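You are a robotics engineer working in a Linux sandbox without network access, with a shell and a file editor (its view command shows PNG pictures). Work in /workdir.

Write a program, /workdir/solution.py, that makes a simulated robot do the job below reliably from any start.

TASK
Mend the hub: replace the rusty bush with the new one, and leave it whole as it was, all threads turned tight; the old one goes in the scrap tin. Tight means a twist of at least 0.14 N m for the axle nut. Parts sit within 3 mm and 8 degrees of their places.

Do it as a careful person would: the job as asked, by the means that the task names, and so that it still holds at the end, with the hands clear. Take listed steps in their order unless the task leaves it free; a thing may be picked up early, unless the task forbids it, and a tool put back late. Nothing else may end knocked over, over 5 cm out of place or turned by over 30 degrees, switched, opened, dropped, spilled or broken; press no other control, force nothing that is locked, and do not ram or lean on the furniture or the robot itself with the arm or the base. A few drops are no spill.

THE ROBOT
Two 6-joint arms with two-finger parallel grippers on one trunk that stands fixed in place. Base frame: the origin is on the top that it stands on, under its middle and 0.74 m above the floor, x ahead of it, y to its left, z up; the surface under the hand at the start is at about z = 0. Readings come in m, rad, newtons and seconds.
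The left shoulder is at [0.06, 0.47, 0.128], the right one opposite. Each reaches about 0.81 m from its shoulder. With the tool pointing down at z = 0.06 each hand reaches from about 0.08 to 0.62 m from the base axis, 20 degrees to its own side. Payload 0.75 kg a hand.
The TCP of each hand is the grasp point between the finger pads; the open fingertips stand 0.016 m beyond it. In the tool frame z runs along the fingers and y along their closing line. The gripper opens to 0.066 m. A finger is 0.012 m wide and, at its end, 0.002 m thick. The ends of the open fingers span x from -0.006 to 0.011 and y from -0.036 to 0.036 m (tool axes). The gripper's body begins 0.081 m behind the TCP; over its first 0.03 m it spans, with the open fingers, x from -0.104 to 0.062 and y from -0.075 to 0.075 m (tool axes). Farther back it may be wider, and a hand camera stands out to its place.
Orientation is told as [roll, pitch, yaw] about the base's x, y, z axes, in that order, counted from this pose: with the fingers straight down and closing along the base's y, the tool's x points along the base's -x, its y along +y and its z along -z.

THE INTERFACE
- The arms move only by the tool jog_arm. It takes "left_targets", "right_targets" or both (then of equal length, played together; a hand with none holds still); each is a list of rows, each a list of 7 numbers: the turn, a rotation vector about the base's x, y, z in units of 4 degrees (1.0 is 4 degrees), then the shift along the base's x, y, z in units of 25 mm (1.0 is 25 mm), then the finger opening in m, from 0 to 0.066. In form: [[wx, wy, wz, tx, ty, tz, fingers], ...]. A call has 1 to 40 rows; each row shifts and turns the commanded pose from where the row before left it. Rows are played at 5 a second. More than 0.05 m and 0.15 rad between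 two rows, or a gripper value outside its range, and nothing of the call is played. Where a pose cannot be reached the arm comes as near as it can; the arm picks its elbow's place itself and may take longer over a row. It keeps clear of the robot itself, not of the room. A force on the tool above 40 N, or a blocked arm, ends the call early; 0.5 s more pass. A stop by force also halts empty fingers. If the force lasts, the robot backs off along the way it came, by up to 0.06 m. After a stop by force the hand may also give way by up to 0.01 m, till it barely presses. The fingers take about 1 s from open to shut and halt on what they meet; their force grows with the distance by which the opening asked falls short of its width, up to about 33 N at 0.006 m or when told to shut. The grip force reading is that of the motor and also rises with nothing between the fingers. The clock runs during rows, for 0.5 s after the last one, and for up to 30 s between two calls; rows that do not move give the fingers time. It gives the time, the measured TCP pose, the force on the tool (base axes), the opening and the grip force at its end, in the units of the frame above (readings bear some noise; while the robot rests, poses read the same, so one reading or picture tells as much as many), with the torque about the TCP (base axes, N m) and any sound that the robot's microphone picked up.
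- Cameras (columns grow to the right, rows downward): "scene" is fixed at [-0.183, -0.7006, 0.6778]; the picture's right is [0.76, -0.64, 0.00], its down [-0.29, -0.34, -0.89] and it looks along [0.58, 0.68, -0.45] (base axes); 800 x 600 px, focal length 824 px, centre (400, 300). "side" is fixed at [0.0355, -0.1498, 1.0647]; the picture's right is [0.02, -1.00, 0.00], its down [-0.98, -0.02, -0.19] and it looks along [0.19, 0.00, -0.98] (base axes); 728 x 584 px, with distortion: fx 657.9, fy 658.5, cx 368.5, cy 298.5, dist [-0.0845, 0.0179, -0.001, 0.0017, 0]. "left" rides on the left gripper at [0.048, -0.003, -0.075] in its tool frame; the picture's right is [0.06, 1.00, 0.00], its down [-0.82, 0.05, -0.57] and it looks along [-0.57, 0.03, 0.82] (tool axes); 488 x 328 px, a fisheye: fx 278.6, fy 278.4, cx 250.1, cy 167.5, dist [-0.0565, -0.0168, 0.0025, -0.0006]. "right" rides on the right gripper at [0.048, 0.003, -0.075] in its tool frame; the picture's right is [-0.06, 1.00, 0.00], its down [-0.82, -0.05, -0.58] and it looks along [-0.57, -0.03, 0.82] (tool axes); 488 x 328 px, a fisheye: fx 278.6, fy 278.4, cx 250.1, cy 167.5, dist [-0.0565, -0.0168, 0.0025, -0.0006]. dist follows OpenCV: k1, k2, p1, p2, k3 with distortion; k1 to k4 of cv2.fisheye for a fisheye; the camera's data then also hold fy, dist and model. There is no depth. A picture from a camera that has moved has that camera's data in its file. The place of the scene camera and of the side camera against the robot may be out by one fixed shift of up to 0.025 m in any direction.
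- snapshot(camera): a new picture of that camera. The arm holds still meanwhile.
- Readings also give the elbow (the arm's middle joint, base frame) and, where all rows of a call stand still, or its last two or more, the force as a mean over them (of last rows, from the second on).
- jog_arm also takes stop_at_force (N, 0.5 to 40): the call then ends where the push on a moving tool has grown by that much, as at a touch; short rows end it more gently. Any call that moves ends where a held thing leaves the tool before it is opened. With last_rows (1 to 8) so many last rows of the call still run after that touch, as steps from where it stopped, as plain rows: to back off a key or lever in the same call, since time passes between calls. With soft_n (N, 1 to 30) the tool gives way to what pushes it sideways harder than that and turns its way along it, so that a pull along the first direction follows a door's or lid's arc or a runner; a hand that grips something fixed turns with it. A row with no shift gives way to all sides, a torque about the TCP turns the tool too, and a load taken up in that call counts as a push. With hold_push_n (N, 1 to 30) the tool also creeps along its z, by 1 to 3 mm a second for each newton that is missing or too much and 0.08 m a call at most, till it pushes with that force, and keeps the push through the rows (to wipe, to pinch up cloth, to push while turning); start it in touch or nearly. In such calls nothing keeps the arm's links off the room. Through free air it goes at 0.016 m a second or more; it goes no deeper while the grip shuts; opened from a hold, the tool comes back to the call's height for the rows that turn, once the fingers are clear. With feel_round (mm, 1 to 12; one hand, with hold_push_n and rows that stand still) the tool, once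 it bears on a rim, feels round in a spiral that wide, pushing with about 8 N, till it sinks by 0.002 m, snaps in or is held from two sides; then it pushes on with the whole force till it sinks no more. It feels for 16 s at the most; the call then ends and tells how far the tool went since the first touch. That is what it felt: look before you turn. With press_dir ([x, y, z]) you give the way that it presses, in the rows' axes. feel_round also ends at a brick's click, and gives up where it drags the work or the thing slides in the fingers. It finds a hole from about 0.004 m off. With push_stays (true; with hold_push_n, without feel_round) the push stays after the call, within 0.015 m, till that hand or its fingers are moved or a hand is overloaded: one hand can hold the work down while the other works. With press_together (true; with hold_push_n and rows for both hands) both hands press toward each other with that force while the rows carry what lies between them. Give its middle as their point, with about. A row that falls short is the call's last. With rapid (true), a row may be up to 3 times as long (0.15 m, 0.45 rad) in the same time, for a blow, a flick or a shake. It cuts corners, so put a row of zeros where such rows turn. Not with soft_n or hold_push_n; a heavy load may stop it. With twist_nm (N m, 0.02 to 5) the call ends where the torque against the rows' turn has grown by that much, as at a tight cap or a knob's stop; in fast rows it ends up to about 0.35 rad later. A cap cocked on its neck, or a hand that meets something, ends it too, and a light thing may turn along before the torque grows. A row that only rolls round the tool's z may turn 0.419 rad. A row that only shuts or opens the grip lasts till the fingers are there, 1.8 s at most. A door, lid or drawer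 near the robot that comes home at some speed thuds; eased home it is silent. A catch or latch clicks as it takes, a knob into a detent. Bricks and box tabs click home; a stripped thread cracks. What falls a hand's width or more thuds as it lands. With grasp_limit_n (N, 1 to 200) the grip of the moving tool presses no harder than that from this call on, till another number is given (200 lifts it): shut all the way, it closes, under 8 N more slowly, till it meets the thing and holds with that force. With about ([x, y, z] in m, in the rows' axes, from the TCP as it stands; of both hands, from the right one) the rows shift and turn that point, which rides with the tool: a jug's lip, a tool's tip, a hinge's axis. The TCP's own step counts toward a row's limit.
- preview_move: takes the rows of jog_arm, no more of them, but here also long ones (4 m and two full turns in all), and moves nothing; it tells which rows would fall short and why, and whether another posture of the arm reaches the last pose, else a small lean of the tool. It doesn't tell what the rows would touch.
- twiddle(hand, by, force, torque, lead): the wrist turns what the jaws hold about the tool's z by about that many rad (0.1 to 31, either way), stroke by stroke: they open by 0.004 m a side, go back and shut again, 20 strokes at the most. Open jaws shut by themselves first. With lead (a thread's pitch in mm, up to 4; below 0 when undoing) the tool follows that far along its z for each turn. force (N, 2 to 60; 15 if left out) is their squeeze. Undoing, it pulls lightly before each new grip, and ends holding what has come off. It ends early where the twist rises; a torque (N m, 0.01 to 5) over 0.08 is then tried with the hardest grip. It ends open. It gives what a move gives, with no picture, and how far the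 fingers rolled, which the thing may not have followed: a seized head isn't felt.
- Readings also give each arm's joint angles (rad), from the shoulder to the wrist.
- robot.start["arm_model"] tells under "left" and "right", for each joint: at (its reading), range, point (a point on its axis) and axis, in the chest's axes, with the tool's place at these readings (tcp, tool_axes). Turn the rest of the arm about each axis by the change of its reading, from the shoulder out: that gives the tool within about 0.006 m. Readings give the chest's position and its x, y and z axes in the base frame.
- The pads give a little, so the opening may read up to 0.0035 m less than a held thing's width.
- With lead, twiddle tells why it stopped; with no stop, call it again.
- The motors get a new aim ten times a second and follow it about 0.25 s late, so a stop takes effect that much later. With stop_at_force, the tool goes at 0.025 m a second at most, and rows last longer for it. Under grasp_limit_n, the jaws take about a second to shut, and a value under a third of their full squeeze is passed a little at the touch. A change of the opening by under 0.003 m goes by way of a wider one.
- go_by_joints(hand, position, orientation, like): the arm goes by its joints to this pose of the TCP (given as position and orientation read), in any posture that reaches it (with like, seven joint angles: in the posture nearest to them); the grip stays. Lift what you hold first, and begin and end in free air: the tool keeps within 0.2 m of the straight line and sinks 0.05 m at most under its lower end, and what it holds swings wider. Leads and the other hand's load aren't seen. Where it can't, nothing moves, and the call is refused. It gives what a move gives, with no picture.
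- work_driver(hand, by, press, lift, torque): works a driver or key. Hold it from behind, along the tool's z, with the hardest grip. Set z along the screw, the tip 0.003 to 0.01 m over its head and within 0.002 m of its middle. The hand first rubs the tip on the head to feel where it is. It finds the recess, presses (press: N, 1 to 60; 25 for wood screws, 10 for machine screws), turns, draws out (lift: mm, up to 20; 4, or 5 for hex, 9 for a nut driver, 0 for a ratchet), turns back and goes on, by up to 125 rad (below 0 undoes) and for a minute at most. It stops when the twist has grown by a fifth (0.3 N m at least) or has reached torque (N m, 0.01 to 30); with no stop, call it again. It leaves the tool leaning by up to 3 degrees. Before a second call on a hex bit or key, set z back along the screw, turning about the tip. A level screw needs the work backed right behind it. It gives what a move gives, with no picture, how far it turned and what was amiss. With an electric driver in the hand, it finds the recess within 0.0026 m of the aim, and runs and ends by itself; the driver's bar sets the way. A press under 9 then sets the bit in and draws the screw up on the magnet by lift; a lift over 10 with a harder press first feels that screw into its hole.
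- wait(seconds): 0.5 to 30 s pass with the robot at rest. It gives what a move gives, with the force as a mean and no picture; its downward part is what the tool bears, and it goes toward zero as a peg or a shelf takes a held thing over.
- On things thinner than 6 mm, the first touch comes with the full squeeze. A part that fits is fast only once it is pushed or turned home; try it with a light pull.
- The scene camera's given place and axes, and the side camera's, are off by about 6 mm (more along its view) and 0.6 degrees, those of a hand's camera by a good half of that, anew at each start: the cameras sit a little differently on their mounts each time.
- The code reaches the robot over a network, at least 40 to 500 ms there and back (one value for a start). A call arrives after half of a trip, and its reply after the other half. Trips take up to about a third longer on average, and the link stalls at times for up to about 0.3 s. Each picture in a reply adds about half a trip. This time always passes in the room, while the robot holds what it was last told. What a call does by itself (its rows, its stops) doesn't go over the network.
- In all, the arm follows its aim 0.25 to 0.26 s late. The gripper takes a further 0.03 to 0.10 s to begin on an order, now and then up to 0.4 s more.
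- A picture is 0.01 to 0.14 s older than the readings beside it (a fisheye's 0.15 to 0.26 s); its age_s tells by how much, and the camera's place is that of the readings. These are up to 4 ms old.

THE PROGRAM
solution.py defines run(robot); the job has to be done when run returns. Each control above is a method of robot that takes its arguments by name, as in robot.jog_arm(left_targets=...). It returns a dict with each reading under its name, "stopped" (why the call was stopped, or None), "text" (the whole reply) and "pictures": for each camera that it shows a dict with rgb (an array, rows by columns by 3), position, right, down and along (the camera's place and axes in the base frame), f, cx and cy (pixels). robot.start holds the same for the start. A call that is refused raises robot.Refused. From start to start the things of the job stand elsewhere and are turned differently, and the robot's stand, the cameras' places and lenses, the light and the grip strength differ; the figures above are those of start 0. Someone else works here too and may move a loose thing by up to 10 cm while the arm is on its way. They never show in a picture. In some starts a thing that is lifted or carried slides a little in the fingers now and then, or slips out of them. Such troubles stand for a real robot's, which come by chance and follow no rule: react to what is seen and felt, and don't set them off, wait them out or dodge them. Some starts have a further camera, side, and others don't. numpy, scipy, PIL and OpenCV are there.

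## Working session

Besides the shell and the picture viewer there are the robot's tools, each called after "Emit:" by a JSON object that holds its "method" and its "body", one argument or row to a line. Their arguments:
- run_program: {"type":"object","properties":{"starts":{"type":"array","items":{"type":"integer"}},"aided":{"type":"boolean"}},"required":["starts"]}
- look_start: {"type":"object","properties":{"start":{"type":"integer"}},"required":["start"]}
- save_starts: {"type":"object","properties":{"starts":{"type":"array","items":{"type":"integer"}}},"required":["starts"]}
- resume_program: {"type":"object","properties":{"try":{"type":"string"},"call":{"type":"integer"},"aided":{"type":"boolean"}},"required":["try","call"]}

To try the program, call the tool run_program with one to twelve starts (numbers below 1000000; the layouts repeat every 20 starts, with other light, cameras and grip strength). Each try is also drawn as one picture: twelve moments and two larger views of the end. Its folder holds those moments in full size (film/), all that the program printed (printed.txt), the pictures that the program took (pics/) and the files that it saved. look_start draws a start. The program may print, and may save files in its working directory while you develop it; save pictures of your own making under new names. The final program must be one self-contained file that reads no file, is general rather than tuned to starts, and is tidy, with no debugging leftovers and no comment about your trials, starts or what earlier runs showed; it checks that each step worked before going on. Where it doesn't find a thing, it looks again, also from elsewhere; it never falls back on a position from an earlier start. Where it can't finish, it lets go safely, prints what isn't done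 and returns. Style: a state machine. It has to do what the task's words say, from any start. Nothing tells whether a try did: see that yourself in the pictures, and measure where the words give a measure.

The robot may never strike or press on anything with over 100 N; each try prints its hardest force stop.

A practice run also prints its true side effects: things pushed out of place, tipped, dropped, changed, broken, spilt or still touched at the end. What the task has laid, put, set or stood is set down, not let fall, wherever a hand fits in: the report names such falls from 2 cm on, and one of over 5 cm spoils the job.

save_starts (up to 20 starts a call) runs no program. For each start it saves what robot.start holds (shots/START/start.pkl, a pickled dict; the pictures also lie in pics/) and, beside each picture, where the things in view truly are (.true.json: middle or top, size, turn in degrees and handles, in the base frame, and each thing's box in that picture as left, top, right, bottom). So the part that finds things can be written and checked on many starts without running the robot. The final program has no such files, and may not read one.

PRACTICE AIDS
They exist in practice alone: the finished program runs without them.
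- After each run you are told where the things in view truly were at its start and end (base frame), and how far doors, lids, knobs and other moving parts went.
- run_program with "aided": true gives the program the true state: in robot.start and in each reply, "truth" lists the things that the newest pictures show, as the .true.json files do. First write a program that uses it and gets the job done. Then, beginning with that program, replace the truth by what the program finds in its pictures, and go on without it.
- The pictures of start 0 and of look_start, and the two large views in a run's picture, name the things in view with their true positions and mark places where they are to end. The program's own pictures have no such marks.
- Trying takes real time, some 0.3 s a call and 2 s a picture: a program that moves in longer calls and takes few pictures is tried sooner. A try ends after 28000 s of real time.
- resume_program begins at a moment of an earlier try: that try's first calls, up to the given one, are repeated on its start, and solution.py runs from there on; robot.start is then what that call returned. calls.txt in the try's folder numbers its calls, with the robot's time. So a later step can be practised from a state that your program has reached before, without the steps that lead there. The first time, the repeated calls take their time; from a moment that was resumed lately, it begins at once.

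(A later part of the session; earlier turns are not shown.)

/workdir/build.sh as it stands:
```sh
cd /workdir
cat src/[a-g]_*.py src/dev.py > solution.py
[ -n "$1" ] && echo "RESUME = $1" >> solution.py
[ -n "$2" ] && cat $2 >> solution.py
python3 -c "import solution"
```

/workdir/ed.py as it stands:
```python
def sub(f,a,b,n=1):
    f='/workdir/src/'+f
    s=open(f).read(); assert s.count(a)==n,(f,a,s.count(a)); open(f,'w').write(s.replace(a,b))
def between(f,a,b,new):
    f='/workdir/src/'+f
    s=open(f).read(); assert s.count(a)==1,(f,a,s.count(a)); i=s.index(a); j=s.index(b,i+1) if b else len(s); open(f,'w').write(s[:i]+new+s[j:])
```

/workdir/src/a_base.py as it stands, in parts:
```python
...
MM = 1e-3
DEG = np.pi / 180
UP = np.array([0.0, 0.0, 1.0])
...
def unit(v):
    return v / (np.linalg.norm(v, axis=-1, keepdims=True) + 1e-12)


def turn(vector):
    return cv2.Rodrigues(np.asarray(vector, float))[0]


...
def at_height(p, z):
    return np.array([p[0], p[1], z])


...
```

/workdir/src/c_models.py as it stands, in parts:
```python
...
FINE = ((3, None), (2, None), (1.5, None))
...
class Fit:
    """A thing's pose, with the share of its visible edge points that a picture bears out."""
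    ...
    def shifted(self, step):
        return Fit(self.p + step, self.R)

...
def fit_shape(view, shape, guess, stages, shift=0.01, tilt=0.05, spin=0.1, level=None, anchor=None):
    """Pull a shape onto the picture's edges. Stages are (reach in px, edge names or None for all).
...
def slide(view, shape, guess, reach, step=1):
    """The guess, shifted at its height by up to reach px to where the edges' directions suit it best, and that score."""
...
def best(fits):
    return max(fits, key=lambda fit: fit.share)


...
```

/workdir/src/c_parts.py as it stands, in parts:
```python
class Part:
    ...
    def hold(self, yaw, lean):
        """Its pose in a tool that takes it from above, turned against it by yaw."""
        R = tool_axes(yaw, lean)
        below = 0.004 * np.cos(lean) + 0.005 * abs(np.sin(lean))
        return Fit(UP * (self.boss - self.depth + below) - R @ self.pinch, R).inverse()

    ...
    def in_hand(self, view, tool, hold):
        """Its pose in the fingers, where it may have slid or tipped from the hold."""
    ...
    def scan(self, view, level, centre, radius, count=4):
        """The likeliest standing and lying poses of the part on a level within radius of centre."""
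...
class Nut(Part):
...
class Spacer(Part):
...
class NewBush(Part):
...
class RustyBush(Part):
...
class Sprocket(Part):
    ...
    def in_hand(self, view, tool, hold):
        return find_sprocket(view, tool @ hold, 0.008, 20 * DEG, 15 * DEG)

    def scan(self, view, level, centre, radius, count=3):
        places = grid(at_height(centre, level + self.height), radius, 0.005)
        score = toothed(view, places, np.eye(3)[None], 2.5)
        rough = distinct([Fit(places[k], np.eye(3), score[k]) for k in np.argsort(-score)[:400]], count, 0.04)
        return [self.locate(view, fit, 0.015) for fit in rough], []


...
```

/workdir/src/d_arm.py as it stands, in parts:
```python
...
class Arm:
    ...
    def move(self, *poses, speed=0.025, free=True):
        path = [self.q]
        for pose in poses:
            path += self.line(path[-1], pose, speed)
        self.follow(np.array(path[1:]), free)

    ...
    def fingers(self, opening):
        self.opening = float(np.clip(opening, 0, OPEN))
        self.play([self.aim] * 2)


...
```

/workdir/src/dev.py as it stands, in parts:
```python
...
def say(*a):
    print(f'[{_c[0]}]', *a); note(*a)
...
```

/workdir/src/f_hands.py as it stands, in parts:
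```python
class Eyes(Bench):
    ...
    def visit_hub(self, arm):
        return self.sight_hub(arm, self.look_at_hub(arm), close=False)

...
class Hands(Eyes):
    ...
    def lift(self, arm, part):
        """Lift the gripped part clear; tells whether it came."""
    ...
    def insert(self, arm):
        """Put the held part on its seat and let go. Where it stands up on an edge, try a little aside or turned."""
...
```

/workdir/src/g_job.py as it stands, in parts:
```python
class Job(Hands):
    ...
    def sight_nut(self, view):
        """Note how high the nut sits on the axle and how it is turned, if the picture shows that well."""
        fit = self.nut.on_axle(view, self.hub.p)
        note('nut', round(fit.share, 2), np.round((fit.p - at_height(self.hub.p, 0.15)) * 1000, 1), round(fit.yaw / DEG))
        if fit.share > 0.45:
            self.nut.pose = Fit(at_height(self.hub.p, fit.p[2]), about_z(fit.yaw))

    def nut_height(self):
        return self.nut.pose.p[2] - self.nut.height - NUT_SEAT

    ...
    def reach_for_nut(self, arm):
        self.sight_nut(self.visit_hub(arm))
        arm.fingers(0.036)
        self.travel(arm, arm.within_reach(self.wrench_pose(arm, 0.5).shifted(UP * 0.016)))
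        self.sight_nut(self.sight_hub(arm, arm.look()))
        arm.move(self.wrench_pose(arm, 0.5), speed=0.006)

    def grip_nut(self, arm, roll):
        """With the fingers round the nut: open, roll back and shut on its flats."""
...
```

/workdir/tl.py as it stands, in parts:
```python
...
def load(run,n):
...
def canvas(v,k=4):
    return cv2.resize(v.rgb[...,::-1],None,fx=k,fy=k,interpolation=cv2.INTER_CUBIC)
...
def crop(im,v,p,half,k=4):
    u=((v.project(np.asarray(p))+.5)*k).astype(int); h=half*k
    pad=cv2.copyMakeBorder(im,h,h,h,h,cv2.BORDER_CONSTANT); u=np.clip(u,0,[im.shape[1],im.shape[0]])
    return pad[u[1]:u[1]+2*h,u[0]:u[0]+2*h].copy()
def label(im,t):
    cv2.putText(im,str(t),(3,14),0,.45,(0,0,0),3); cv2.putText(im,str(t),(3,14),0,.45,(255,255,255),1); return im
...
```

```bash
cd /workdir; awk '/===== fit_nut/{f=1} f' runs/033_start14/trace.txt | cut -c1-165 | head -190
```

```text
   # ===== fit_nut at call 357
358 719 r [ 382.1 -317.3   63.6] [ 0.1  0.1 25.8] F [ 0  0 -2] Tz -0.03 gap 37.7    
359 snap67 r
   # recognise axle nut 0.98 [-0.1 -0.   1.1] [-0.1  0.1  0.1]
360 721 r [ 381.7 -317.5   63.8] [ 0.2  0.2 25.9] F [-2 -1 -2] Tz 0.02 gap 38.9    
361 723 r [ 383.4 -315.4   37.7] [-0.1 -0.  30.8] F [-2 -2 -2] Tz 0.04 gap 38.9    
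362 snap68 r
   # recognise axle nut 0.97 [-0.5 -0.  -0.7] [-0.1  0.1 -0.7]
363 726 r [ 382.3 -313.2   21.1] [-0.   0.1 30.2] F [-4 -2 -1] Tz -0.02 gap 38.9    
364 727 r [ 382.7 -312.9   21.2] [-0.1 -0.  30.3] F [2 2 0] Tz 0.02 gap 18.1    
365 729 r [ 383.6 -312.3   31.6] [-0.  -0.1 30.3] F [ 5  2 -2] Tz 0.05 gap 18.1    
   # lift -0.4 [5.3, 1.7, -1.5]
366 731 r [ 382.9 -312.7   50.6] [ 0.  -0.  30.4] F [ 4  2 -1] Tz -0.01 gap 18.1    
   # lift 0.7 [4.3, 2.3, -0.8]
367 snap69 r
   # in hand axle nut 0.98 [-0.1 -0.3 -0.1] [-0.2  1.1 -1.3]
368 737 r [314.1 -65.5 181.9] [-0.5 -1.2 61.1] F [-4 -8 -4] Tz -0.01 gap 18.1    
369 snap70 r
   # in hand axle nut 0.91 [-1.2 -1.   2.7] [-4.5 -0.2  0.9]
   # hub 0.91 [-0.4  0.4 -0.2] [0.1 0.2 0.2]
370 741 r [315.9 -62.9 176. ] [ 1.8 -4.8 60.4] F [3 4 0] Tz -0.03 gap 18.1    
371 742 r [315.3 -64.2 177.3] [ 2.1 -4.5 60.2] F [1 2 0] Tz 0.01 gap 18.1    
372 snap71 r
   # in hand axle nut 0.8 [ 0.2  0.4 -0.6] [ 0.2 -0.4 -0.8]
   # hub 0.96 [-0.2 -0.4 -0.1] [-0.1  0.1 -0.1]
373 745 r [316.9 -63.4 179.3] [ 2.1 -5.  60.9] F [4 4 0] Tz -0.01 gap 18.1    
374 747 r [316.1 -64.7 177.6] [ 2.2 -4.6 60.9] F [ 1  0 -1] Tz 0.0 gap 18.1    
375 749 r [315.2 -65.2 174.6] [ 2.3 -4.5 60.8] F [-3 -6 -4] Tz -0.02 gap 18.1    
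376 750 r [316.  -65.9 172.2] [ 2.1 -4.4 60.8] F [-2 -1  1] Tz 0.02 gap 18.1    
377 752 r [316.1 -65.8 172.1] [ 2.2 -4.6 60.7] F [ 3  3 10] Tz 0.02 gap 18.1    
378 754 r [316.5 -64.9 171.1] [ 2.3 -5.1 61. ] F [-1 -4  6] Tz 0.01 gap 18.1    
379 756 r [316.3 -64.9 171.5] [ 2.3 -5.1 61. ] F [3 3 0] Tz -0.01 gap 18.1    
   # lowered [-0.5 -0.6  7.8] [ 0.6 -0.1  0.1]
380 757 r [317.2 -63.9 179.5] [ 2.2 -4.8 60.9] F [3 4 2] Tz 0.04 gap 18.1    
381 snap72 r
   # in hand axle nut 0.83 [ 1.8  3.1 -5.3] [-0.6  0.3  0.8]
   # hub 0.95 [-0.1  0.2  0.1] [0.2 0.1 0. ]
382 760 r [313.2 -69.  182.4] [ 2.2 -5.  60.1] F [ 2  4 -1] Tz -0.03 gap 18.1    
383 snap73 r
   # in hand axle nut 0.82 [ 0.9  1.6 -2.9] [ 3.5 -3.1 -1. ]
   # hub 0.94 [ 0.3 -0.4  0.1] [-0.1 -0.  -0.1]
384 763 r [312.  -70.6 188.7] [ 3.2 -0.6 61.2] F [-5 -7 -4] Tz 0.0 gap 18.1    
385 765 r [313.9 -69.6 187.2] [ 3.  -1.1 61. ] F [0 2 1] Tz -0.02 gap 18.1    
386 snap74 r
   # in hand axle nut 0.79 [ 0.1  0.3 -0.4] [-0.6  0.1 -1.4]
   # hub 0.95 [0.5 0.4 0. ] [-0.1 -0.2 -0.1]
387 768 r [313.8 -70.7 183.8] [ 3.3 -1.1 62.5] F [2 2 0] Tz 0.02 gap 18.1    
388 770 r [314.3 -70.3 180.9] [ 3.3 -1.1 62.4] F [2 3 1] Tz -0.01 gap 18.1    
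389 772 r [314.3 -69.8 177.2] [ 3.4 -1.3 62.4] F [3 3 2] Tz 0.02 gap 18.1    
390 773 r [314.  -70.4 174.3] [ 3.4 -1.1 62.4] F [-3 -6 -3] Tz -0.1 gap 18.1    
391 775 r [314.5 -69.6 173.9] [ 3.3 -1.6 62.3] F [3 4 4] Tz 0.01 gap 18.1    
392 777 r [314.8 -69.2 173.6] [ 3.3 -2.1 62.3] F [1 4 6] Tz -0.01 gap 18.1    
393 779 r [315.5 -68.4 174.3] [ 3.3 -2.4 62.2] F [5 8 3] Tz 0.01 gap 18.1    
   # lowered [1.7 2.  1.7] [ 1.1 -0.6 -0.2]
394 snap75 r
   # in hand axle nut 0.88 [-0.2 -0.5  0.9] [0.2 0.5 0.4]
   # hub 0.89 [-0.4 -0.1 -0.3] [0.1 0.3 0.1]
   # seen height 3.1
395 781 r [315.  -69.1 174.6] [ 3.1 -2.1 62.2] F [-2 -2 -3] Tz -0.02 gap 35.4   {'heard': 'thud'} 
396 783 r [315.2 -68.9 188.1] [ 3.1 -2.1 62.3] F [3 6 1] Tz -0.01 gap 35.4    
397 785 r [312.5 -79.1 186.7] [-0.  -0.2 57.8] F [4 6 2] Tz 0.04 gap 35.4    
398 snap76 r
   # hub 0.97 [ 0.4 -0.1  0.5] [ 0.  -0.3 -0. ]
   # nut seated 0.37 [ -0.1  -0.1 -10.1] [ -0.  -0. -79.]
   # fit_nut: the axle nut does not show on its seat
399 788 r [312.7 -78.1 213. ] [ 0.2 -0.4 57.8] F [3 3 1] Tz 0.01 gap 35.4    
   # ===== fit_nut at call 399
400 790 r [317.3 -70.6 210.8] [ 0.1 -0.2 57.8] F [ 0 -2  1] Tz 0.01 gap 35.4    
401 snap77 r
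   # recognise axle nut 0.58 [-2.8 -4.2 -2.1] [ 0.   0.1 10.1]
402 792 r [312.4 -79.1 185.8] [-0.2 -0.  57.7] F [ 1  1 -2] Tz 0.02 gap 35.4    
403 snap78 r
   # nut seated 0.19 [-0.  -0.1 -9.4] [ -0.  -0. -79.]
   # scan [ 0.32 -0.07  0.11] [(array([ 0.271, -0.063,  0.123]), 0.4), (array([ 0.321, -0.025,  0.119]), 0.44), (array([ 0.338, -0.054,  0.128]), 0.3), (array([ 0.32
404 796 r [ 295.  -104.4  159.3] [ 0.   0.3 57.7] F [-3 -6 -4] Tz 0.0 gap 35.4    
405 snap79 r
   # scan [ 0.32 -0.07  0.01] [(array([0.364, 0.064, 0.021]), 0.38), (array([0.41 , 0.03 , 0.013]), 0.47), (array([ 0.384, -0.156,  0.021]), 0.48), (array([ 0.343, -
406 802 r [ 402.  -184.    62.5] [  0.  -19.9  93. ] F [-1 -2  0] Tz 0.03 gap 35.4    
407 snap80 r
   # recognise axle nut 0.79 [-2.8  0.1  6.2] [-0.1  0.  -1.8]
408 809 r [ 231.7 -328.5  252.3] [ 0.2  9.8 40. ] F [3 2 2] Tz -0.01 gap 35.4    
409 snap81 r
   # spot axle nut [ 0.3877 -0.212   0.006 ]
410 811 r [ 231.4 -329.1  251.9] [ 0.1  9.9 40. ] F [6 5 4] Tz 0.03 gap 39.1    
411 820 r [ 397.5 -170.    53.1] [ -0.5 -38.1  91. ] F [1 0 5] Tz 0.15 gap 39.1    
412 821 r [ 397.2 -170.5   52.6] [ -0.3 -37.9  90.8] F [ 0  0 -2] Tz -0.15 gap 39.1    
413 snap82 r
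   # recognise axle nut 0.76 [-1.  -2.8 -1.2] [-0.1  0.1 -0.7]
414 824 r [ 394.4 -171.3   28.2] [  0.  -38.1  90.2] F [ 1  1 -1] Tz 0.1 gap 39.1    
415 825 r [ 394.7 -171.3   28.3] [ -0.2 -38.1  90.4] F [1 0 0] Tz 0.11 gap 20.5    
416 827 r [ 394.5 -171.9   37.2] [ -0.1 -37.8  90.8] F [ 0  0 -2] Tz -0.07 gap 20.5    
   # lift 1.2 [0.0, -0.4, -2.1]
417 830 r [ 395.4 -171.5   58.7] [ -0.6 -37.9  91. ] F [-3 -1 -1] Tz -0.11 gap 0.0  stopped in row 8 (right hand): the held thing left the tool; the commanded pose i
   # fit_nut: the axle nut slipped out
418 831 r [ 394.7 -171.    59. ] [ -0.4 -38.1  90.9] F [-3  0  0] Tz -0.08 gap 16.2    
419 833 r [ 394.4 -170.7   81.5] [  0.1 -38.2  90.5] F [ 1  1 -1] Tz -0.06 gap 16.2    
   # ===== fit_nut at call 419
420 841 r [ 394.4 -176.6   67.5] [ 0.3  0.1 41.4] F [-3 -2 -1] Tz -0.02 gap 16.2    
421 snap83 r
   # recognise axle nut 0.22 [-11.    7.1   0.8] [ 0.   0.  -0.9]
422 844 r [ 365.2 -202.8  156.4] [ 0.   0.3 41.6] F [7 6 1] Tz 0.04 gap 16.2    
423 snap84 r
   # scan [ 0.4  -0.17  0.01] [(array([ 0.518, -0.104,  0.021]), 0.38), (array([ 0.472, -0.131,  0.022]), 0.35), (array([ 0.455, -0.251,  0.017]), 0.3), (array([ 0.4
424 850 r [509.2 -73.7  66.1] [  0.1 -10.2  40.4] F [-4 -4 -2] Tz 0.02 gap 16.2    
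425 snap85 r
   # recognise axle nut 0.25 [-11.1   3.4  -0.6] [ -0.1   0.1 -23.7]
426 855 r [ 333.8 -173.3  156. ] [ 0.3  0.3 47.5] F [ 4  4 -1] Tz -0.01 gap 16.2    
427 snap86 r
   # scan [ 0.36 -0.14  0.01] [(array([ 0.23 , -0.131,  0.018]), 0.55), (array([ 0.48 , -0.05 ,  0.013]), 0.45), (array([ 0.454, -0.25 ,  0.017]), 0.32), (array([ 0.
428 860 r [ 225.4 -147.5   65.5] [  0.2 -15.   63.5] F [ 1  2 -1] Tz 0.04 gap 16.2    
429 snap87 r
   # recognise axle nut 0.39 [-6.3 -7.1  5.4] [-0.1 -0.1 17.5]
430 864 r [ 322.8 -307.2  158. ] [ 0.1 -0.  32.3] F [ 0  0 -1] Tz 0.0 gap 16.2    
431 snap88 r
   # scan [ 0.36 -0.28  0.01] [(array([ 0.229, -0.187,  0.016]), 0.58), (array([ 0.344, -0.448,  0.009]), 0.53), (array([ 0.472, -0.194,  0.022]), 0.35), (array([ 0.
432 869 r [ 229.3 -191.    66.6] [ 0.   0.1 59.2] F [ 0  0 -2] Tz 0.0 gap 16.2    
433 snap89 r
   # recognise axle nut 0.37 [-3.9 -2.4 -9.6] [-0.   0.   5.4]
434 873 r [ 167.7 -182.7  156.8] [-0.2  0.1 70.1] F [ 1  0 -1] Tz 0.01 gap 16.2    
435 snap90 r
   # scan [ 0.18 -0.14  0.01] [(array([ 0.22 , -0.189,  0.021]), 0.58), (array([ 0.221, -0.17 ,  0.018]), 0.5), (array([ 0.028, -0.168,  0.023]), 0.32), (array([ 0.2
436 877 r [ 221.3 -267.6   61.3] [-0.   0.  52.2] F [ 0  1 -3] Tz 0.0 gap 16.2    
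437 snap91 r
   # recognise axle nut 0.43 [ 5.7 11.7  6.4] [  0.   -0.  -18.1]
438 880 r [ 221.7 -195.8   71.1] [-0.   0.4 60.1] F [ 1  1 -2] Tz -0.03 gap 16.2    
439 snap92 r
   # recognise axle nut 0.36 [-0.  -4.9 -0.2] [-0.1  0.  -7.5]
440 884 r [ 175.  -294.4  165.5] [ 0.1  9.8 58. ] F [4 5 2] Tz -0.02 gap 16.2    
441 snap93 r
   # scan [ 0.18 -0.28  0.01] [(array([ 0.227, -0.19 ,  0.016]), 0.64), (array([ 0.251, -0.131,  0.021]), 0.55), (array([ 0.204, -0.252,  0.025]), 0.42), (array([ 0.
442 889 r [ 227.8 -194.5   68.1] [ 0.1 -0.1 59.1] F [ 1  0 -1] Tz -0.04 gap 16.2    
443 snap94 r
   # recognise axle nut 0.31 [-2.1 -0.5 -5. ] [-0.1  0.1 26.7]
444 894 r [ 317.  -432.3  160.2] [-0.  -0.2  9.7] F [1 1 1] Tz 0.03 gap 16.2    
445 snap95 r
   # scan [ 0.36 -0.42  0.01] [(array([ 0.301, -0.454,  0.025]), 0.55), (array([ 0.351, -0.459,  0.023]), 0.25), (array([ 0.523, -0.418,  0.017]), 0.28), (array([ 0.
446 898 r [ 297.5 -458.4   74.5] [-0.   0.2  3.8] F [ 3  1 -2] Tz -0.02 gap 16.2    
447 snap96 r
   # recognise axle nut 0.47 [-4.7  9.4 -1.5] [-0.   0.  28.4]
448 906 r [332.3 -53.2 197.9] [-0.3 -0.2 57.2] F [-1 -2 -1] Tz 0.01 gap 16.2    
449 snap97 r
   # scan [0.36 0.   0.01] [(array([ 0.39 , -0.144,  0.025]), 1.0), (array([ 0.29 , -0.001,  0.017]), 0.6), (array([ 0.25 , -0.033,  0.016]), 0.52), (array([ 0.37 , 
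450 914 r [ 371.5 -165.6   67.5] [  0.1 -29.8  45. ] F [-2 -1 -1] Tz 0.05 gap 16.2    
451 snap98 r
   # recognise axle nut 1.0 [ 0.3 -4.6  0.4] [0.1 0.  0.6]
452 916 r [ 372.4 -165.5   68.1] [  0.2 -29.9  44.6] F [2 0 0] Tz -0.01 gap 39.0    
453 924 r [ 392.8 -149.8   49.4] [  0.2 -11.6 148.5] F [-6 -5 -2] Tz -0.04 gap 39.0    
454 snap99 r
   # recognise axle nut 1.0 [ 4.9  1.2 -2.1] [0.1 0.1 0.2]
455 926 r [ 398.7 -148.4   48.2] [ -0.1 -11.7 148.6] F [2 2 1] Tz 0.12 gap 39.0    
456 snap100 r
   # recognise axle nut 1.0 [0.3 0.1 0.3] [0.1 0.  0.1]
457 928 r [ 398.4 -148.8   31.6] [  0.  -11.7 148.2] F [5 4 0] Tz 0.02 gap 39.0    
458 930 r [ 398.6 -148.6   31.5] [ -0.1 -11.7 148.3] F [3 2 1] Tz 0.08 gap 18.3    
459 932 r [ 399.3 -149.2   38.4] [  0.3 -11.5 148.4] F [ 6  4 -2] Tz 0.06 gap 18.3    
   # lift 3.2 [5.8, 4.0, -1.6]
460 934 r [ 398.  -148.6   58.4] [  0.2 -11.9 148.4] F [ 6  5 -1] Tz 0.1 gap 18.3    
   # lift 3.2 [5.5, 4.7, -0.9]
461 snap101 r
   # in hand axle nut 1.0 [-0.2 -0.1 -0.7] [ 0.3 -0.3 -0.7]
462 941 r [314.1 -71.  176.5] [  0.4 -11.3  60.1] F [ 0  0 -3] Tz -0.02 gap 18.3    
463 snap102 r
   # in hand axle nut 0.79 [ 0.6  0.9 -1. ] [-0.5  0.3  0.3]
   # hub 0.94 [-1.   0.1  0.1] [0.2 0.3 0.1]
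464 944 r [313.7 -70.1 181.4] [  0.4 -12.4  59.9] F [2 5 0] Tz 0.01 gap 18.3    
465 946 r [313.6 -70.1 181.5] [  0.4 -12.4  59.9] F [1 3 0] Tz -0.01 gap 18.3    
466 snap103 r
   # in hand axle nut 0.9 [ 0.3  0.2 -0.5] [ 0.9 -0.3 -0.1]
   # hub 0.96 [ 0.  -0.4 -0. ] [-0.  0. -0.]
467 949 r [314.2 -68.4 179.5] [  0.1 -11.9  59.7] F [3 3 1] Tz 0.05 gap 18.3    
468 950 r [313.4 -69.7 175. ] [  0.2 -11.6  59.7] F [-3 -4 -4] Tz -0.01 gap 18.3    
469 952 r [313.4 -68.7 173.4] [  0.3 -11.7  59.7] F [-2 -2 -1] Tz 0.04 gap 18.3    
470 954 r [313.4 -68.8 169.2] [  0.2 -11.6  59.7] F [4 6 3] Tz 0.02 gap 18.3    
471 956 r [312.6 -69.6 166.2] [  0.4 -11.4  59.7] F [-3 -4 -5] Tz -0.03 gap 18.3    
472 957 r [312.9 -69.4 161. ] [  0.3 -11.3  59.9] F [3 3 0] Tz 0.05 gap 18.3    
473 959 r [313.2 -68.8 159.9] [  0.3 -11.6  59.9] F [4 5 1] Tz 0.02 gap 18.3    
474 961 r [313.2 -68.6 159.7] [  0.2 -11.8  60. ] F [2 2 5] Tz 0.03 gap 18.3    
475 963 r [313.  -68.7 160. ] [  0.2 -11.8  60. ] F [2 2 0] Tz 0.05 gap 18.3    
   # lowered [-0.4  0.4 -7.6] [ 0.4 -0.1  0.1]
476 snap104 r
   # in hand axle nut 0.7 [-0.6 -0.5  0.9] [-0.6 -0.  -2.6]
   # hub 0.93 [-0.3  0.  -0.3] [0.1 0.  0.1]
   # seen height -6.4
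477 965 r [313.3 -68.5 160.5] [  0.1 -11.9  59.9] F [ 2  3 -1] Tz 0.01 gap 35.0    
478 967 r [313.1 -67.3 178.4] [  0.4 -12.   60. ] F [4 7 1] Tz -0.02 gap 35.0    
479 970 r [310.4 -78.7 190.3] [ 0.3 -0.4 57.8] F [-4 -8 -4] Tz -0.04 gap 35.0    
480 snap105 r
   # hub 0.94 [1.7 0.  0.2] [-0.4 -0.5 -0.2]
   # nut seated 0.93 [-0.1  0.1 -8.5] [  0.1   0.  -79.2]
   # ===== run_nut_down at call 480
```

```bash
cd /workdir; awk '/===== run_nut_down/{f=1} f' runs/033_start14/trace.txt | cut -c1-165 | head -42;  awk '/===== run_nut_down/{f=1} f' runs/033_start14/trace.txt | grep "# nut" | awk '{printf "%s | ", $0}' | sed 's/   # nut//g' | cut -c1-1200; cat > t.py <<'EOF'
from tl import *
R='033_start14'
ims=[]
for n in (69,70,71,72,73,74,75,76,78,80,82,101,102,104,105,108):
    v=load(R,n); im=canvas(v,4); m=v.meta
    if m['hold']: p=(Fit(*m['tool'])@Fit(*m['hold'])).p
    elif n in (80,82): p=np.array(m['poses']['axle nut'][0])
    else: p=at_height(m['hub'][0],0.15)
    ims.append(label(cv2.resize(crop(im,v,p,55),(320,320)),n))
cv2.imwrite('v/a.png',np.vstack([np.hstack(ims[i:i+4]) for i in range(0,16,4)]))
EOF
python3 t.py
```

```text
   # ===== run_nut_down at call 480
481 972 r [313.  -79.1 189.1] [-0.1 -0.1 57.5] F [2 4 3] Tz -0.02 gap 35.0    
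482 snap106 r
   # hub 0.95 [-0.1  0.3  0. ] [0. 0. 0.]
   # nut 0.95 [-0.1  0.1 -1.1] 0
483 975 r [312.6 -78.9 189.2] [ 0.  -0.2 57.4] F [2 1 0] Tz 0.04 gap 35.8    
484 977 r [316.2 -66.2 174.8] [ 0.2 -0.1 59.4] F [-5 -7 -3] Tz 0.03 gap 35.8    
485 snap107 r
   # hub 0.95 [-0.3 -0.  -0.3] [0.1 0.  0. ]
   # nut 0.79 [-0.2  0.1 -0.7] 59
486 980 r [315.9 -64.6 156.7] [ 0.2 -0.1 59.1] F [1 1 0] Tz 0.0 gap 35.8    
487 981 r [315.7 -64.5 156.7] [ 0.2 -0.1 59.1] F [1 1 1] Tz 0.02 gap 35.8    
488 984 r [316.5 -64.8 156.5] [   0.     0.2 -156. ] F [1 1 0] Tz -0.04 gap 35.8    
489 snap108 r
   # hub 0.93 [ 1.1  1.4 -0.5] [-0.   0.2 -0. ]
   # nut 0.74 [-0.2  0.2  0.6] 58
490 987 r [315.9 -64.5 158.1] [  0.1   0.1 178.1] F [5 8 3] Tz 0.01 gap 35.8    
   # grip [ 0.2  0.5 -0.5] [-0.1 -0.1 -0. ]
491 989 r [317.4 -65.1 157.3] [ -0.    0.2 178. ] F [5 7 3] Tz 0.0 gap 18.1    
492 994 r [313.9 -63.5 157.9] [  0.    0.2 -98.5] F [ 0  2 -1] Tz -0.01 gap 18.1 {'twist_nm': 0.12}   
493 995 r [314.6 -63.9 158.3] [  0.3   0.2 -98.9] F [3 4 1] Tz 0.02 gap 36.3    
494 999 r [315.4 -64.3 158.9] [   0.     0.3 -156.2] F [1 3 2] Tz 0.01 gap 36.3    
495 snap109 r
   # hub 0.89 [ 0.1  0.  -0.1] [ 0.1 -0.  -0.1]
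   # nut 0.9 [-0.  -0.1  2.2] 24
496 1002 r [314.7 -64.3 158.8] [  -0.     0.1 -155.9] F [-1  0 -1] Tz -0.01 gap 36.3    
497 1003 r [315.6 -65.3 159.8] [  -0.     0.  -156.1] F [3 6 1] Tz -0.01 gap 36.3    
   # grip [-0.1 -0.3 -0.4] [ 0.  -0.   0.1]
498 1005 r [315.9 -65.1 160. ] [   0.2    0.2 -156.1] F [1 0 0] Tz 0.03 gap 18.1    
499 1009 r [314.  -63.9 159.8] [  0.    0.2 -98.5] F [-1 -2  0] Tz 0.0 gap 18.1 {'twist_nm': 0.12}   
500 1011 r [314.8 -64.4 160. ] [  0.2   0.2 -99. ] F [2 5 1] Tz 0.01 gap 36.1    
501 1014 r [315.1 -64.9 160.2] [  -0.     0.2 -155.8] F [3 6 1] Tz 0.04 gap 36.1    
502 snap110 r
   # hub 0.9 [-0.2 -0.1  0. ] [-0.   0.1  0. ]
   # nut 0.95 [-0.  -0.2  2.2] 22
503 1017 r [315.7 -64.1 160.5] [   0.     0.3 -157.5] F [3 6 2] Tz 0.0 gap 36.1    
504 1018 r [315.5 -64.8 159.5] [  -0.1    0.  -157.8] F [2 4 2] Tz 0.04 gap 36.1    
   # grip [-0.3  0.2 -0.7] [ 0.1  0.  -0. ]
505 1020 r [314.9 -65.5 159.9] [   0.    -0.1 -157.8] F [-2 -4  0] Tz -0.02 gap 18.2    
506 1024 r [314.8 -64.5 159.7] [ -0.1   0.1 -98.7] F [4 7 3] Tz 0.01 gap 18.2 {'twist_nm': 0.12}   
507 1026 r [315.6 -64.9 159.9] [  0.1   0.1 -99.2] F [2 5 1] Tz 0.02 gap 35.9    
508 1029 r [315.2 -65.4 160.2] [   0.     0.1 -156. ] F [2 2 0] Tz 0.04 gap 35.9    
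 0.95 [-0.1  0.1 -1.1] 0 |  0.79 [-0.2  0.1 -0.7] 59 |  0.74 [-0.2  0.2  0.6] 58 |  0.9 [-0.  -0.1  2.2] 24 |  0.95 [-0.  -0.2  2.2] 22 |  0.95 [ 0.  -0.1  0.7] 21 |  0.88 [ 0.  -0.3  1.4] 21 |  0.86 [-0.1 -0.   0.9] 21 |  0.95 [-0.  -0.1  0.7] 20 |  0.74 [ 0.  -0.2  2.8] 23 |  0.93 [ 0.  -0.5  1.8] 20 |  0.69 [-0.  -0.2  2.3] 21 |  0.67 [ 0. -0.  2.] 22 |  0.64 [ 0.  -0.1  2.9] 21 |  0.88 [-0.  -0.2  2.4] 22 |  0.77 [-0.  -0.1  2.2] 21 |  0.72 [-0.   0.  -1.1] 20 |  0.67 [-0.2 -0.  -1.4] 14 |  0.79 [ 0.1 -0.1  2.5] 22 |  0.88 [-0.  -0.2  2.4] 21 |  0.76 [ 0.  -0.1  0.8] 21 |  0.83 [ 0.1 -0.2  2.3] 22 |  0.88 [-0.  -0.1  0.8] 20 |  0.88 [ 0.  -0.4  1.5] 20 |  0.72 [ 0.1 -0.2  2.1] 19 |  0.81 [ 0.1 -0.2  2.6] 21 |  0.88 [-0.1 -0.   0.6] 22 |  0.88 [-0.  -0.1  0.8] 20 |  0.88 [ 0.  -0.2  0.9] 20 |  0.84 [ 0.  -0.   2.2] 21 |  0.95 [ 0.  -0.3  1.4] 20 |  0.84 [-0.  -0.3  2.4] 21 |  0.79 [-0.1 -0.  -1.2] 22 |  0.9 [-0.4  0.  -1.7] 21 |  0.72 [ 0.1 -0.3  2. ] 21 |  0.88 [ 0.  -0.3  1.9] 21 |  0.93 [ 0.  -0.3  1.1] 21 |  0.91 [-0.1 -0.2  1.9] 20 |  0.93 [-0.  -0.3  2.2] 21 |  0.91 [-0.1 -0.1  2.5] 20 |  0.88 [-0.  -0.1  0.7] 21 |  0.88 [ 0.  -0.3  2.1] 20 |  0.74 [ 0.1 -0.2  1.7] 22 |  0
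```

View /workdir/v/a.png

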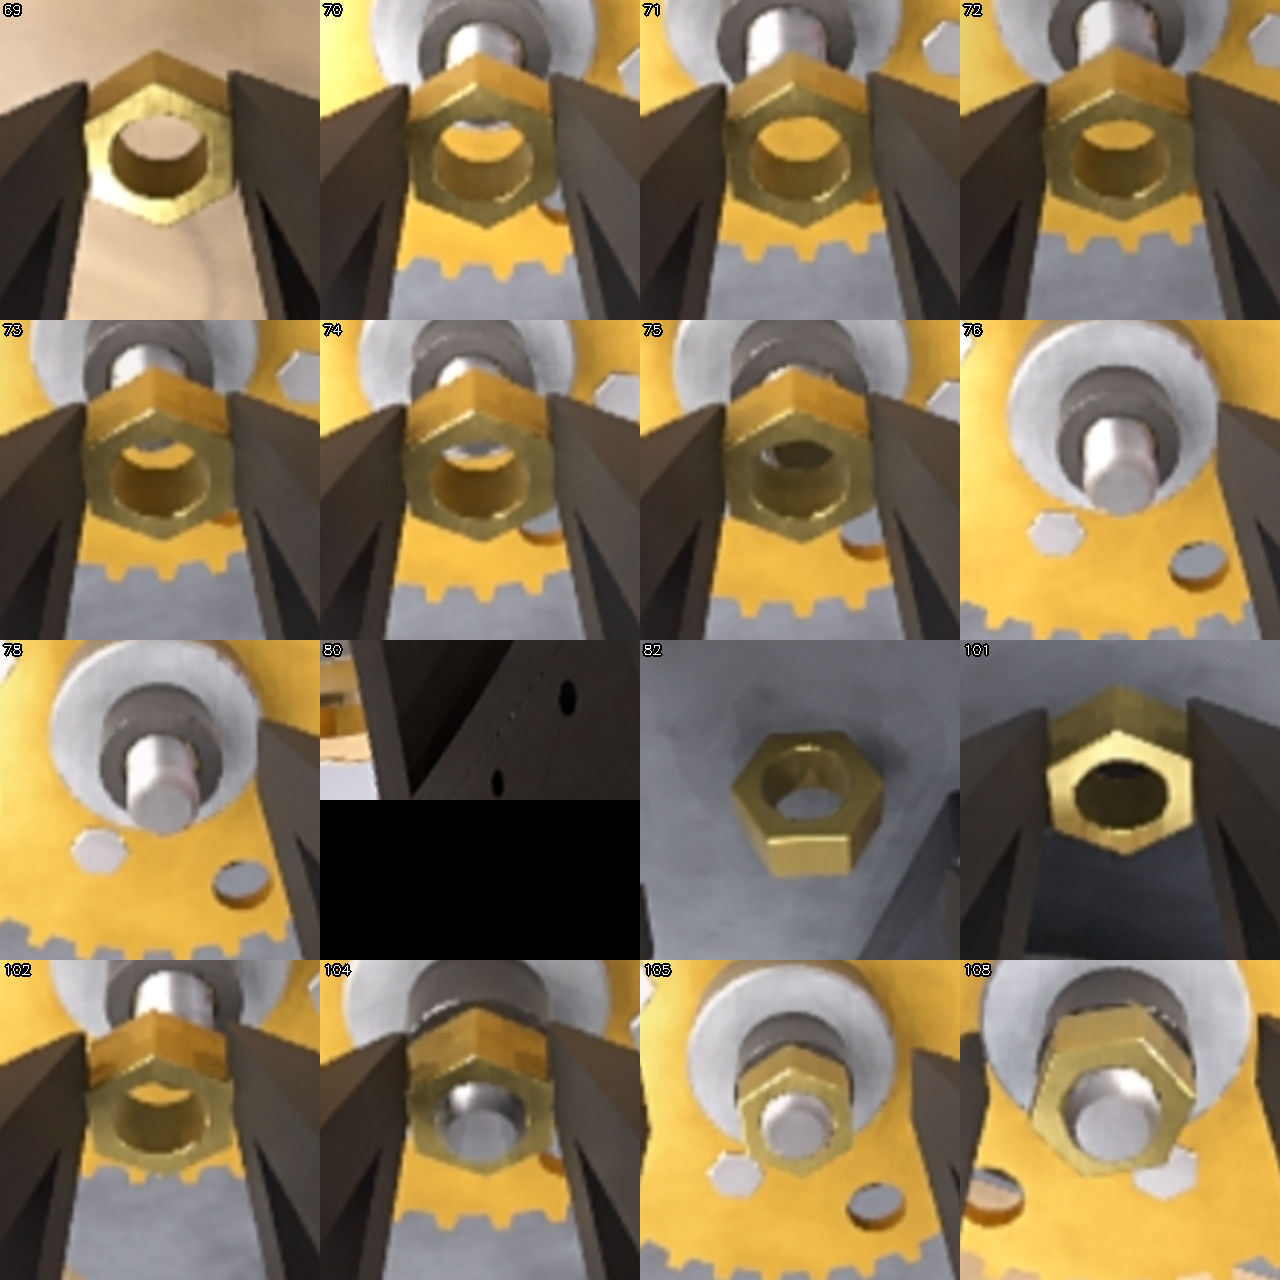

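```bash
cd /workdir; cat > t.py <<'EOF'
from tl import *
P={p.name:p for p in (Nut(),Spacer(),RustyBush(),NewBush())}
for d in sorted(glob.glob('runs/029*')+glob.glob('runs/03[23]*')):
    R=os.path.basename(d); prev=None; line=''
    for f in sorted(glob.glob(d+'/snap*.pkl')):
        n=int(f[-7:-4]); m=pickle.load(open(f,'rb'))
        if m['part'] not in P: 
            if line: print(R,line)
            prev=None; line=''; continue
        v=load(R,n); part=P[m['part']]; tool=Fit(*m['tool'])
        if prev is None: prev=Fit(*m['hold']); line=part.name[:6]+f' {n}:'
        g=tool@prev
        if g.lies: continue
        fit=fit_shape(v,part.face,slide(v,part.face,g,8),FINE,0.003,0.01,0.05)
        s=unit(g.p-v.p); dep=(fit.p-g.p)@s; q=v.p+(fit.p-v.p)*np.linalg.norm(g.p-v.p)/np.linalg.norm(fit.p-v.p)
        lat=(q-g.p)@v.R
        line+=f' [{fit.share:.2f} {lat[0]*1e3:.1f} {lat[1]*1e3:.1f} d{dep*1e3:.0f}]'
EOF
python3 t.py 2>&1 | cut -c1-260
```

```text
029_start10 axle n 22: [0.77 0.0 -0.1 d1] [0.88 -0.0 -0.2 d1]
029_start10 spacer 28: [0.98 -0.0 0.3 d-0] [0.96 -0.0 0.3 d-0]
029_start10 rusty  46: [0.90 -0.1 -0.5 d-0] [0.95 -0.1 -0.5 d-0] [0.82 -0.0 -0.5 d-0] [0.78 0.0 -0.3 d-1]
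029_start10 new bu 53: [0.95 0.1 0.0 d-2] [0.90 0.0 0.0 d-2] [0.89 0.0 0.0 d-2] [0.90 0.0 0.1 d-1]
029_start10 spacer 69: [0.73 -0.1 0.1 d0] [0.62 0.2 0.1 d2] [0.70 0.3 0.1 d1] [0.61 0.4 0.4 d-0]
029_start10 axle n 76: [0.88 -0.1 -0.1 d1] [0.90 -0.1 -0.2 d-1] [0.83 -0.1 -0.3 d-1] [0.85 -0.0 -0.3 d-1] [0.92 0.1 -0.2 d-1] [0.94 0.1 -0.3 d-1]
029_start14 axle n 26: [0.83 -0.0 0.2 d-3] [0.81 -0.0 0.3 d-1] [0.91 -0.2 0.2 d-1] [0.85 -0.2 0.2 d-1]
029_start14 spacer 34: [0.71 0.1 -0.1 d2] [0.75 0.2 -1.3 d3]
029_start14 rusty  50: [0.72 0.0 -0.1 d4] [0.85 -0.0 -0.4 d0] [0.93 -0.0 -0.1 d4] [0.59 0.0 0.2 d3]
029_start14 new bu 57: [1.00 0.1 0.1 d-2] [0.98 -0.0 -0.1 d-2] [0.92 -0.0 -0.1 d-2] [0.95 -0.0 -0.1 d-2] [0.97 -0.0 -0.1 d-2] [0.97 -0.0 0.0 d-2] [0.94 -0.0 0.0 d-2] [0.97 0.0 0.0 d-2] [0.94 -0.0 0.0 d-2] [0.94 -0.0 0.0 d-2] [0.90 -0.0 0.0 d-3]
029_start8 axle n 20: [0.79 -0.0 -0.1 d-1] [0.87 -0.1 -0.2 d-1]
029_start8 spacer 26: [0.81 0.3 0.3 d2] [0.81 0.2 0.3 d0]
032_start7 axle n 21: [0.81 0.1 0.3 d-0] [0.94 -0.0 0.2 d-0]
032_start7 spacer 28: [0.79 0.0 0.6 d2] [0.83 0.0 0.5 d1]
032_start7 rusty  42: [0.67 0.2 -0.4 d3] [0.93 0.1 -0.8 d-0] [0.85 0.2 -0.8 d-0] [0.93 0.1 -0.7 d-2]
032_start7 new bu 51: [0.90 0.0 0.2 d-1]
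032_start7 new bu 55: [0.88 0.0 -0.3 d-0] [1.00 0.1 -0.2 d-0] [1.00 0.1 -0.2 d-0] [1.00 0.1 -0.2 d-0] [1.00 0.1 -0.2 d-0]
032_start7 spacer 72: [0.96 0.0 -0.5 d-0] [0.64 0.1 -0.5 d0] [0.68 0.1 -0.5 d0]
032_start7 axle n 78: [0.94 -0.0 -0.2 d-0] [0.88 0.1 -0.1 d-1] [0.90 0.1 -0.1 d-1] [0.69 0.0 -0.3 d1]
032_start8 axle n 21: [0.64 -0.1 -0.2 d-1] [0.85 -0.1 -0.3 d-1]
032_start8 spacer 27: [0.69 0.1 0.3 d2] [0.85 0.1 0.4 d0]
032_start8 rusty  40: [0.78 0.1 -0.1 d3] [0.71 0.0 -0.2 d2] [0.76 0.1 -0.1 d3] [0.57 -0.0 0.3 d1]
032_start8 new bu 48: [0.81 -0.1 0.4 d-1] [0.79 -0.1 0.4 d-1] [0.79 -0.1 0.4 d-1]
032_start8 spacer 61: [0.85 -0.0 -0.0 d-0] [0.75 0.1 -0.1 d2] [0.77 0.1 -0.1 d2]
032_start8 axle n 67: [0.83 0.1 0.2 d1] [0.74 0.2 0.1 d0] [0.83 0.1 0.0 d-0] [0.72 0.0 -0.0 d1]
033_start0 axle n 21: [0.87 0.1 0.0 d-0] [0.98 -0.0 -0.0 d-0]
033_start0 spacer 28: [0.85 0.1 0.3 d2] [0.72 -0.0 0.2 d1]
033_start0 rusty  44: [0.68 -0.0 0.3 d3] [0.90 0.0 -0.1 d-0] [0.76 0.0 0.2 d4] [0.90 0.0 -0.1 d0] [0.68 0.0 -0.0 d-1] [0.90 0.0 0.0 d-1]
033_start0 new bu 53: [0.97 -0.0 0.3 d0] [0.94 -0.0 0.3 d0] [0.95 -0.0 0.3 d0]
033_start0 spacer 65: [0.78 0.1 -0.3 d-0] [0.85 -0.0 -0.2 d-0] [0.73 -0.1 -0.4 d1]
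033_start0 axle n 71: [0.98 -0.0 0.2 d1] [0.87 0.1 0.3 d0] [0.94 0.1 0.3 d0] [0.83 0.1 0.4 d2]
033_start1 axle n 27: [0.87 0.1 0.3 d0] [0.89 0.1 0.3 d-1]
033_start1 spacer 33: [0.65 -0.1 0.3 d0] [0.92 -0.1 0.1 d1]
033_start1 rusty  46: [0.70 -0.0 -0.0 d3] [0.72 0.0 -0.1 d4] [0.65 -0.2 0.2 d1] [0.54 -0.4 0.1 d2]
033_start1 new bu 53: [1.00 -0.0 -0.1 d0] [0.97 -0.0 -0.1 d0]
033_start1 spacer 67: [0.83 -0.1 -0.7 d1] [0.77 0.0 -0.8 d2] [0.72 0.2 -0.8 d1] [0.68 0.1 -0.8 d2] [0.74 0.3 -0.9 d2]
033_start1 axle n 75: [0.91 0.0 0.1 d0] [0.83 0.0 0.1 d0] [0.85 0.0 0.1 d0] [0.67 -0.0 0.1 d1]
033_start14 axle n 22: [0.83 -0.1 -0.2 d-2] [0.83 -0.3 -0.4 d2]
033_start14 spacer 28: [0.75 0.1 -0.1 d2] [0.81 0.1 -0.0 d2]
033_start14 rusty  41: [0.74 0.1 0.1 d3] [0.67 -0.1 -0.0 d3] [0.80 0.1 -0.2 d0] [0.55 0.2 0.4 d2]
033_start14 new bu 48: [1.00 0.0 0.0 d0] [0.97 0.1 -0.1 d-0] [0.94 0.1 -0.1 d-0] [0.95 0.1 -0.1 d-0] [0.97 0.1 -0.1 d-0]
033_start14 spacer 63: [0.74 0.1 0.6 d2] [0.74 0.1 0.6 d3] [0.72 0.1 0.6 d3]
033_start14 axle n 69: [0.91 -0.2 -0.3 d1] [0.79 0.1 -0.3 d-0] [0.77 0.3 -0.2 d1] [0.79 0.0 -0.3 d6] [0.75 -0.0 -0.4 d5] [0.81 -0.1 -0.4 d5] [0.81 0.1 -0.2 d5]
033_start14 axle n 101: [1.00 0.2 -0.4 d1] [0.79 0.2 -0.3 d2] [0.83 0.1 -0.4 d1] [0.75 0.3 -0.3 d2]
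033_start16 axle n 30: [0.79 -0.1 0.0 d-1] [0.94 -0.1 -0.0 d-2]
033_start16 spacer 37: [0.70 0.1 0.4 d2] [0.72 0.2 0.5 d1]
033_start2 axle n 22: [0.83 -0.0 0.1 d-2] [0.89 -0.1 -0.4 d1]
033_start2 spacer 29: [0.77 0.2 0.2 d2] [0.79 -0.2 0.2 d0]
033_start2 rusty  44: [0.67 0.2 1.1 d2] [0.67 0.0 1.0 d2] [0.70 0.0 1.1 d2] [0.61 0.1 1.4 d0]
033_start2 new bu 52: [0.98 0.1 0.4 d0] [0.98 0.1 0.4 d0]
033_start2 spacer 65: [0.76 -0.0 -0.1 d-1] [0.82 0.2 -0.2 d0] [0.82 0.2 -0.2 d0]
033_start2 axle n 71: [0.87 -0.1 -0.1 d0] [0.85 0.0 -0.2 d0] [0.87 0.0 -0.2 d0] [0.85 -0.0 -0.2 d3] [0.83 -0.1 -0.2 d3] [0.81 -0.0 -0.2 d3] [0.83 -0.1 -0.2 d2]
033_start3 axle n 24: [0.89 -0.0 0.1 d-3] [0.83 -0.1 0.2 d-0]
033_start3 spacer 30: [0.71 0.2 0.3 d2] [0.91 0.1 0.4 d1]
033_start3 rusty  43: [0.88 -0.0 0.4 d4] [0.80 -0.0 0.3 d3] [0.80 -0.0 0.3 d3] [0.46 -0.3 0.7 d0]
033_start3 new bu 50: [1.00 0.1 0.0 d-0] [1.00 0.1 -0.2 d0] [1.00 0.1 -0.2 d0] [0.97 0.1 -0.2 d0] [1.00 0.1 -0.2 d0] [1.00 0.1 -0.2 d-0] [1.00 0.1 -0.2 d0]
033_start3 spacer 67: [0.81 0.1 0.1 d0] [0.77 0.2 0.1 d2] [0.74 0.2 0.1 d2]
033_start3 axle n 73: [0.91 -0.1 -0.1 d0] [0.79 -0.1 -0.3 d-2] [0.77 -0.1 -0.3 d-1] [0.83 -0.2 -0.2 d0] [0.79 -0.1 -0.2 d-0] [0.81 -0.1 -0.3 d0] [0.74 -0.1 -0.2 d0] [0.87 0.1 -0.3 d2]
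```

```bash
cd /workdir; cat > t.py <<'EOF'
from tl import *
P={p.name:p for p in (Nut(),Spacer(),RustyBush(),NewBush())}
out=[]
for d in sorted(glob.glob('runs/029*')+glob.glob('runs/03[23]*')):
    R=os.path.basename(d); prev=None
    for f in sorted(glob.glob(d+'/snap*.pkl')):
        n=int(f[-7:-4]); m=pickle.load(open(f,'rb'))
        if m['part'] not in P: prev=None; continue
        v=load(R,n); part=P[m['part']]; tool=Fit(*m['tool'])
        if prev is None: prev=Fit(*m['hold'])
        S=[]
        for a in np.arange(-4,5)*5*DEG:
            g=tool@Fit(prev.p,turn([0,a,0])@prev.R)
            S.append(fit_shape(v,part.face,slide(v,part.face,g,8),FINE,0.003,0.01,0.05).share)
        out.append((part.name,R,n,S))
pickle.dump(out,open('v/tip.pkl','wb'))
for name in P:
    S=np.array([o[3] for o in out if o[0]==name])
    print(name,len(S),'mean',np.round(S.mean(0),2),'argmax',np.bincount(S.argmax(1),minlength=9),'gain max',np.round(np.sort(S.max(1)-S[:,4])[-6:],2))
EOF
python3 t.py 2>&1 | cut -c1-260
```

```text
axle nut 72 mean [0.53 0.6  0.69 0.78 0.84 0.8  0.65 0.57 0.53] argmax [ 1  0  3 19 33 15  1  0  0] gain max [0.06 0.07 0.08 0.09 0.13 0.15]
spacer 49 mean [0.48 0.51 0.59 0.68 0.77 0.75 0.58 0.46 0.45] argmax [ 0  0  0  7 24 17  1  0  0] gain max [0.08 0.09 0.11 0.11 0.18 0.21]
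rusty bush 38 mean [0.43 0.44 0.52 0.68 0.75 0.69 0.61 0.51 0.48] argmax [ 0  0  1  5 21 10  1  0  0] gain max [0.17 0.18 0.21 0.24 0.26 0.3 ]
new bush 44 mean [0.52 0.57 0.67 0.83 0.95 0.82 0.49 0.35 0.29] argmax [ 0  0  0  0 44  0  0  0  0] gain max [0. 0. 0. 0. 0. 0.]
```

```bash
cd /workdir; cat > e.py <<'EOF'
from ed import *
between('c_parts.py', '''    def in_hand(self, view, tool, hold):
        """Its pose in the fingers, where''', '    def scan(self, view, level, centre, radius, count=4)', '''    def in_hand(self, view, tool, hold):
        """Its pose in the fingers. Distance and tilt show poorly, so they stay unless it has clearly slid or tipped."""
        def seen(tip, reach):
            guess = slide(view, self.face, tool @ Fit(hold.p, turn([0, tip, 0]) @ hold.R), reach)
            return fit_shape(view, self.face, guess, FINE, 0.003, 0.01, 0.05)

        held, fit = tool @ hold, seen(0, 8)
        kept = Fit(view.p + unit(fit.p - view.p) * np.linalg.norm(held.p - view.p), held.R, fit.share)
        slid = np.linalg.norm(kept.p - held.p) > 1.5 * MM
        if slid or fit.share < 0.8:
            other = best(seen(tip, 22) for tip in np.arange(-6, 7) * 5 * DEG)
            moved = np.linalg.norm(np.cross(other.p - held.p, unit(held.p - view.p))) > 1.5 * MM
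            if (moved or other.R[:, 2] @ held.R[:, 2] < np.cos(8 * DEG)) and other.share > fit.share + 0.15:
                return other
        return fit if slid else kept

''')
EOF
python3 e.py; python3 - <<'EOF'
import pickle,numpy as np
for o in pickle.load(open('/workdir/v/tip.pkl','rb')):
    if o[1]=='033_start14' and o[0]=='axle nut': print(o[2],np.round(o[3],2))
EOF
cat > x_t.py <<'EOF'
def experiment(job):
    arm, nut = job.right, job.nut
    for k in range(3):
        job.sight_nut(job.visit_hub(arm)); nut.seated = True
        job.reach_for_nut(arm); job.grip_nut(arm, 0.5)
        came = job.lift(arm, nut)
        say('came', came)
        if not came: return
        arm.move(arm.tool.shifted(UP * 0.012))
        job.insert(arm)
        job.sight_nut(job.visit_hub(arm))
        say('height', job.nut_height())
EOF
./build.sh "('033_start14',480)" x_t.py
```

```text
22 [0.73 0.79 0.81 0.87 0.83 0.74 0.64 0.47 0.55]
23 [0.56 0.62 0.58 0.6  0.83 0.87 0.83 0.53 0.66]
69 [0.41 0.54 0.73 0.81 0.91 0.91 0.72 0.6  0.53]
70 [0.44 0.67 0.75 0.81 0.79 0.81 0.7  0.5  0.49]
71 [0.5  0.62 0.69 0.75 0.77 0.85 0.67 0.56 0.55]
72 [0.38 0.4  0.49 0.41 0.79 0.79 0.74 0.74 0.71]
73 [0.43 0.47 0.47 0.49 0.75 0.79 0.72 0.78 0.56]
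74 [0.38 0.47 0.47 0.41 0.81 0.83 0.81 0.72 0.53]
75 [0.4  0.38 0.38 0.65 0.81 0.77 0.72 0.67 0.62]
101 [0.38 0.46 0.56 0.92 1.   0.85 0.52 0.45 0.32]
102 [0.48 0.56 0.55 0.79 0.79 0.76 0.48 0.48 0.43]
103 [0.5  0.56 0.56 0.83 0.83 0.78 0.47 0.61 0.4 ]
104 [0.58 0.65 0.58 0.43 0.75 0.7  0.56 0.46 0.5 ]
```

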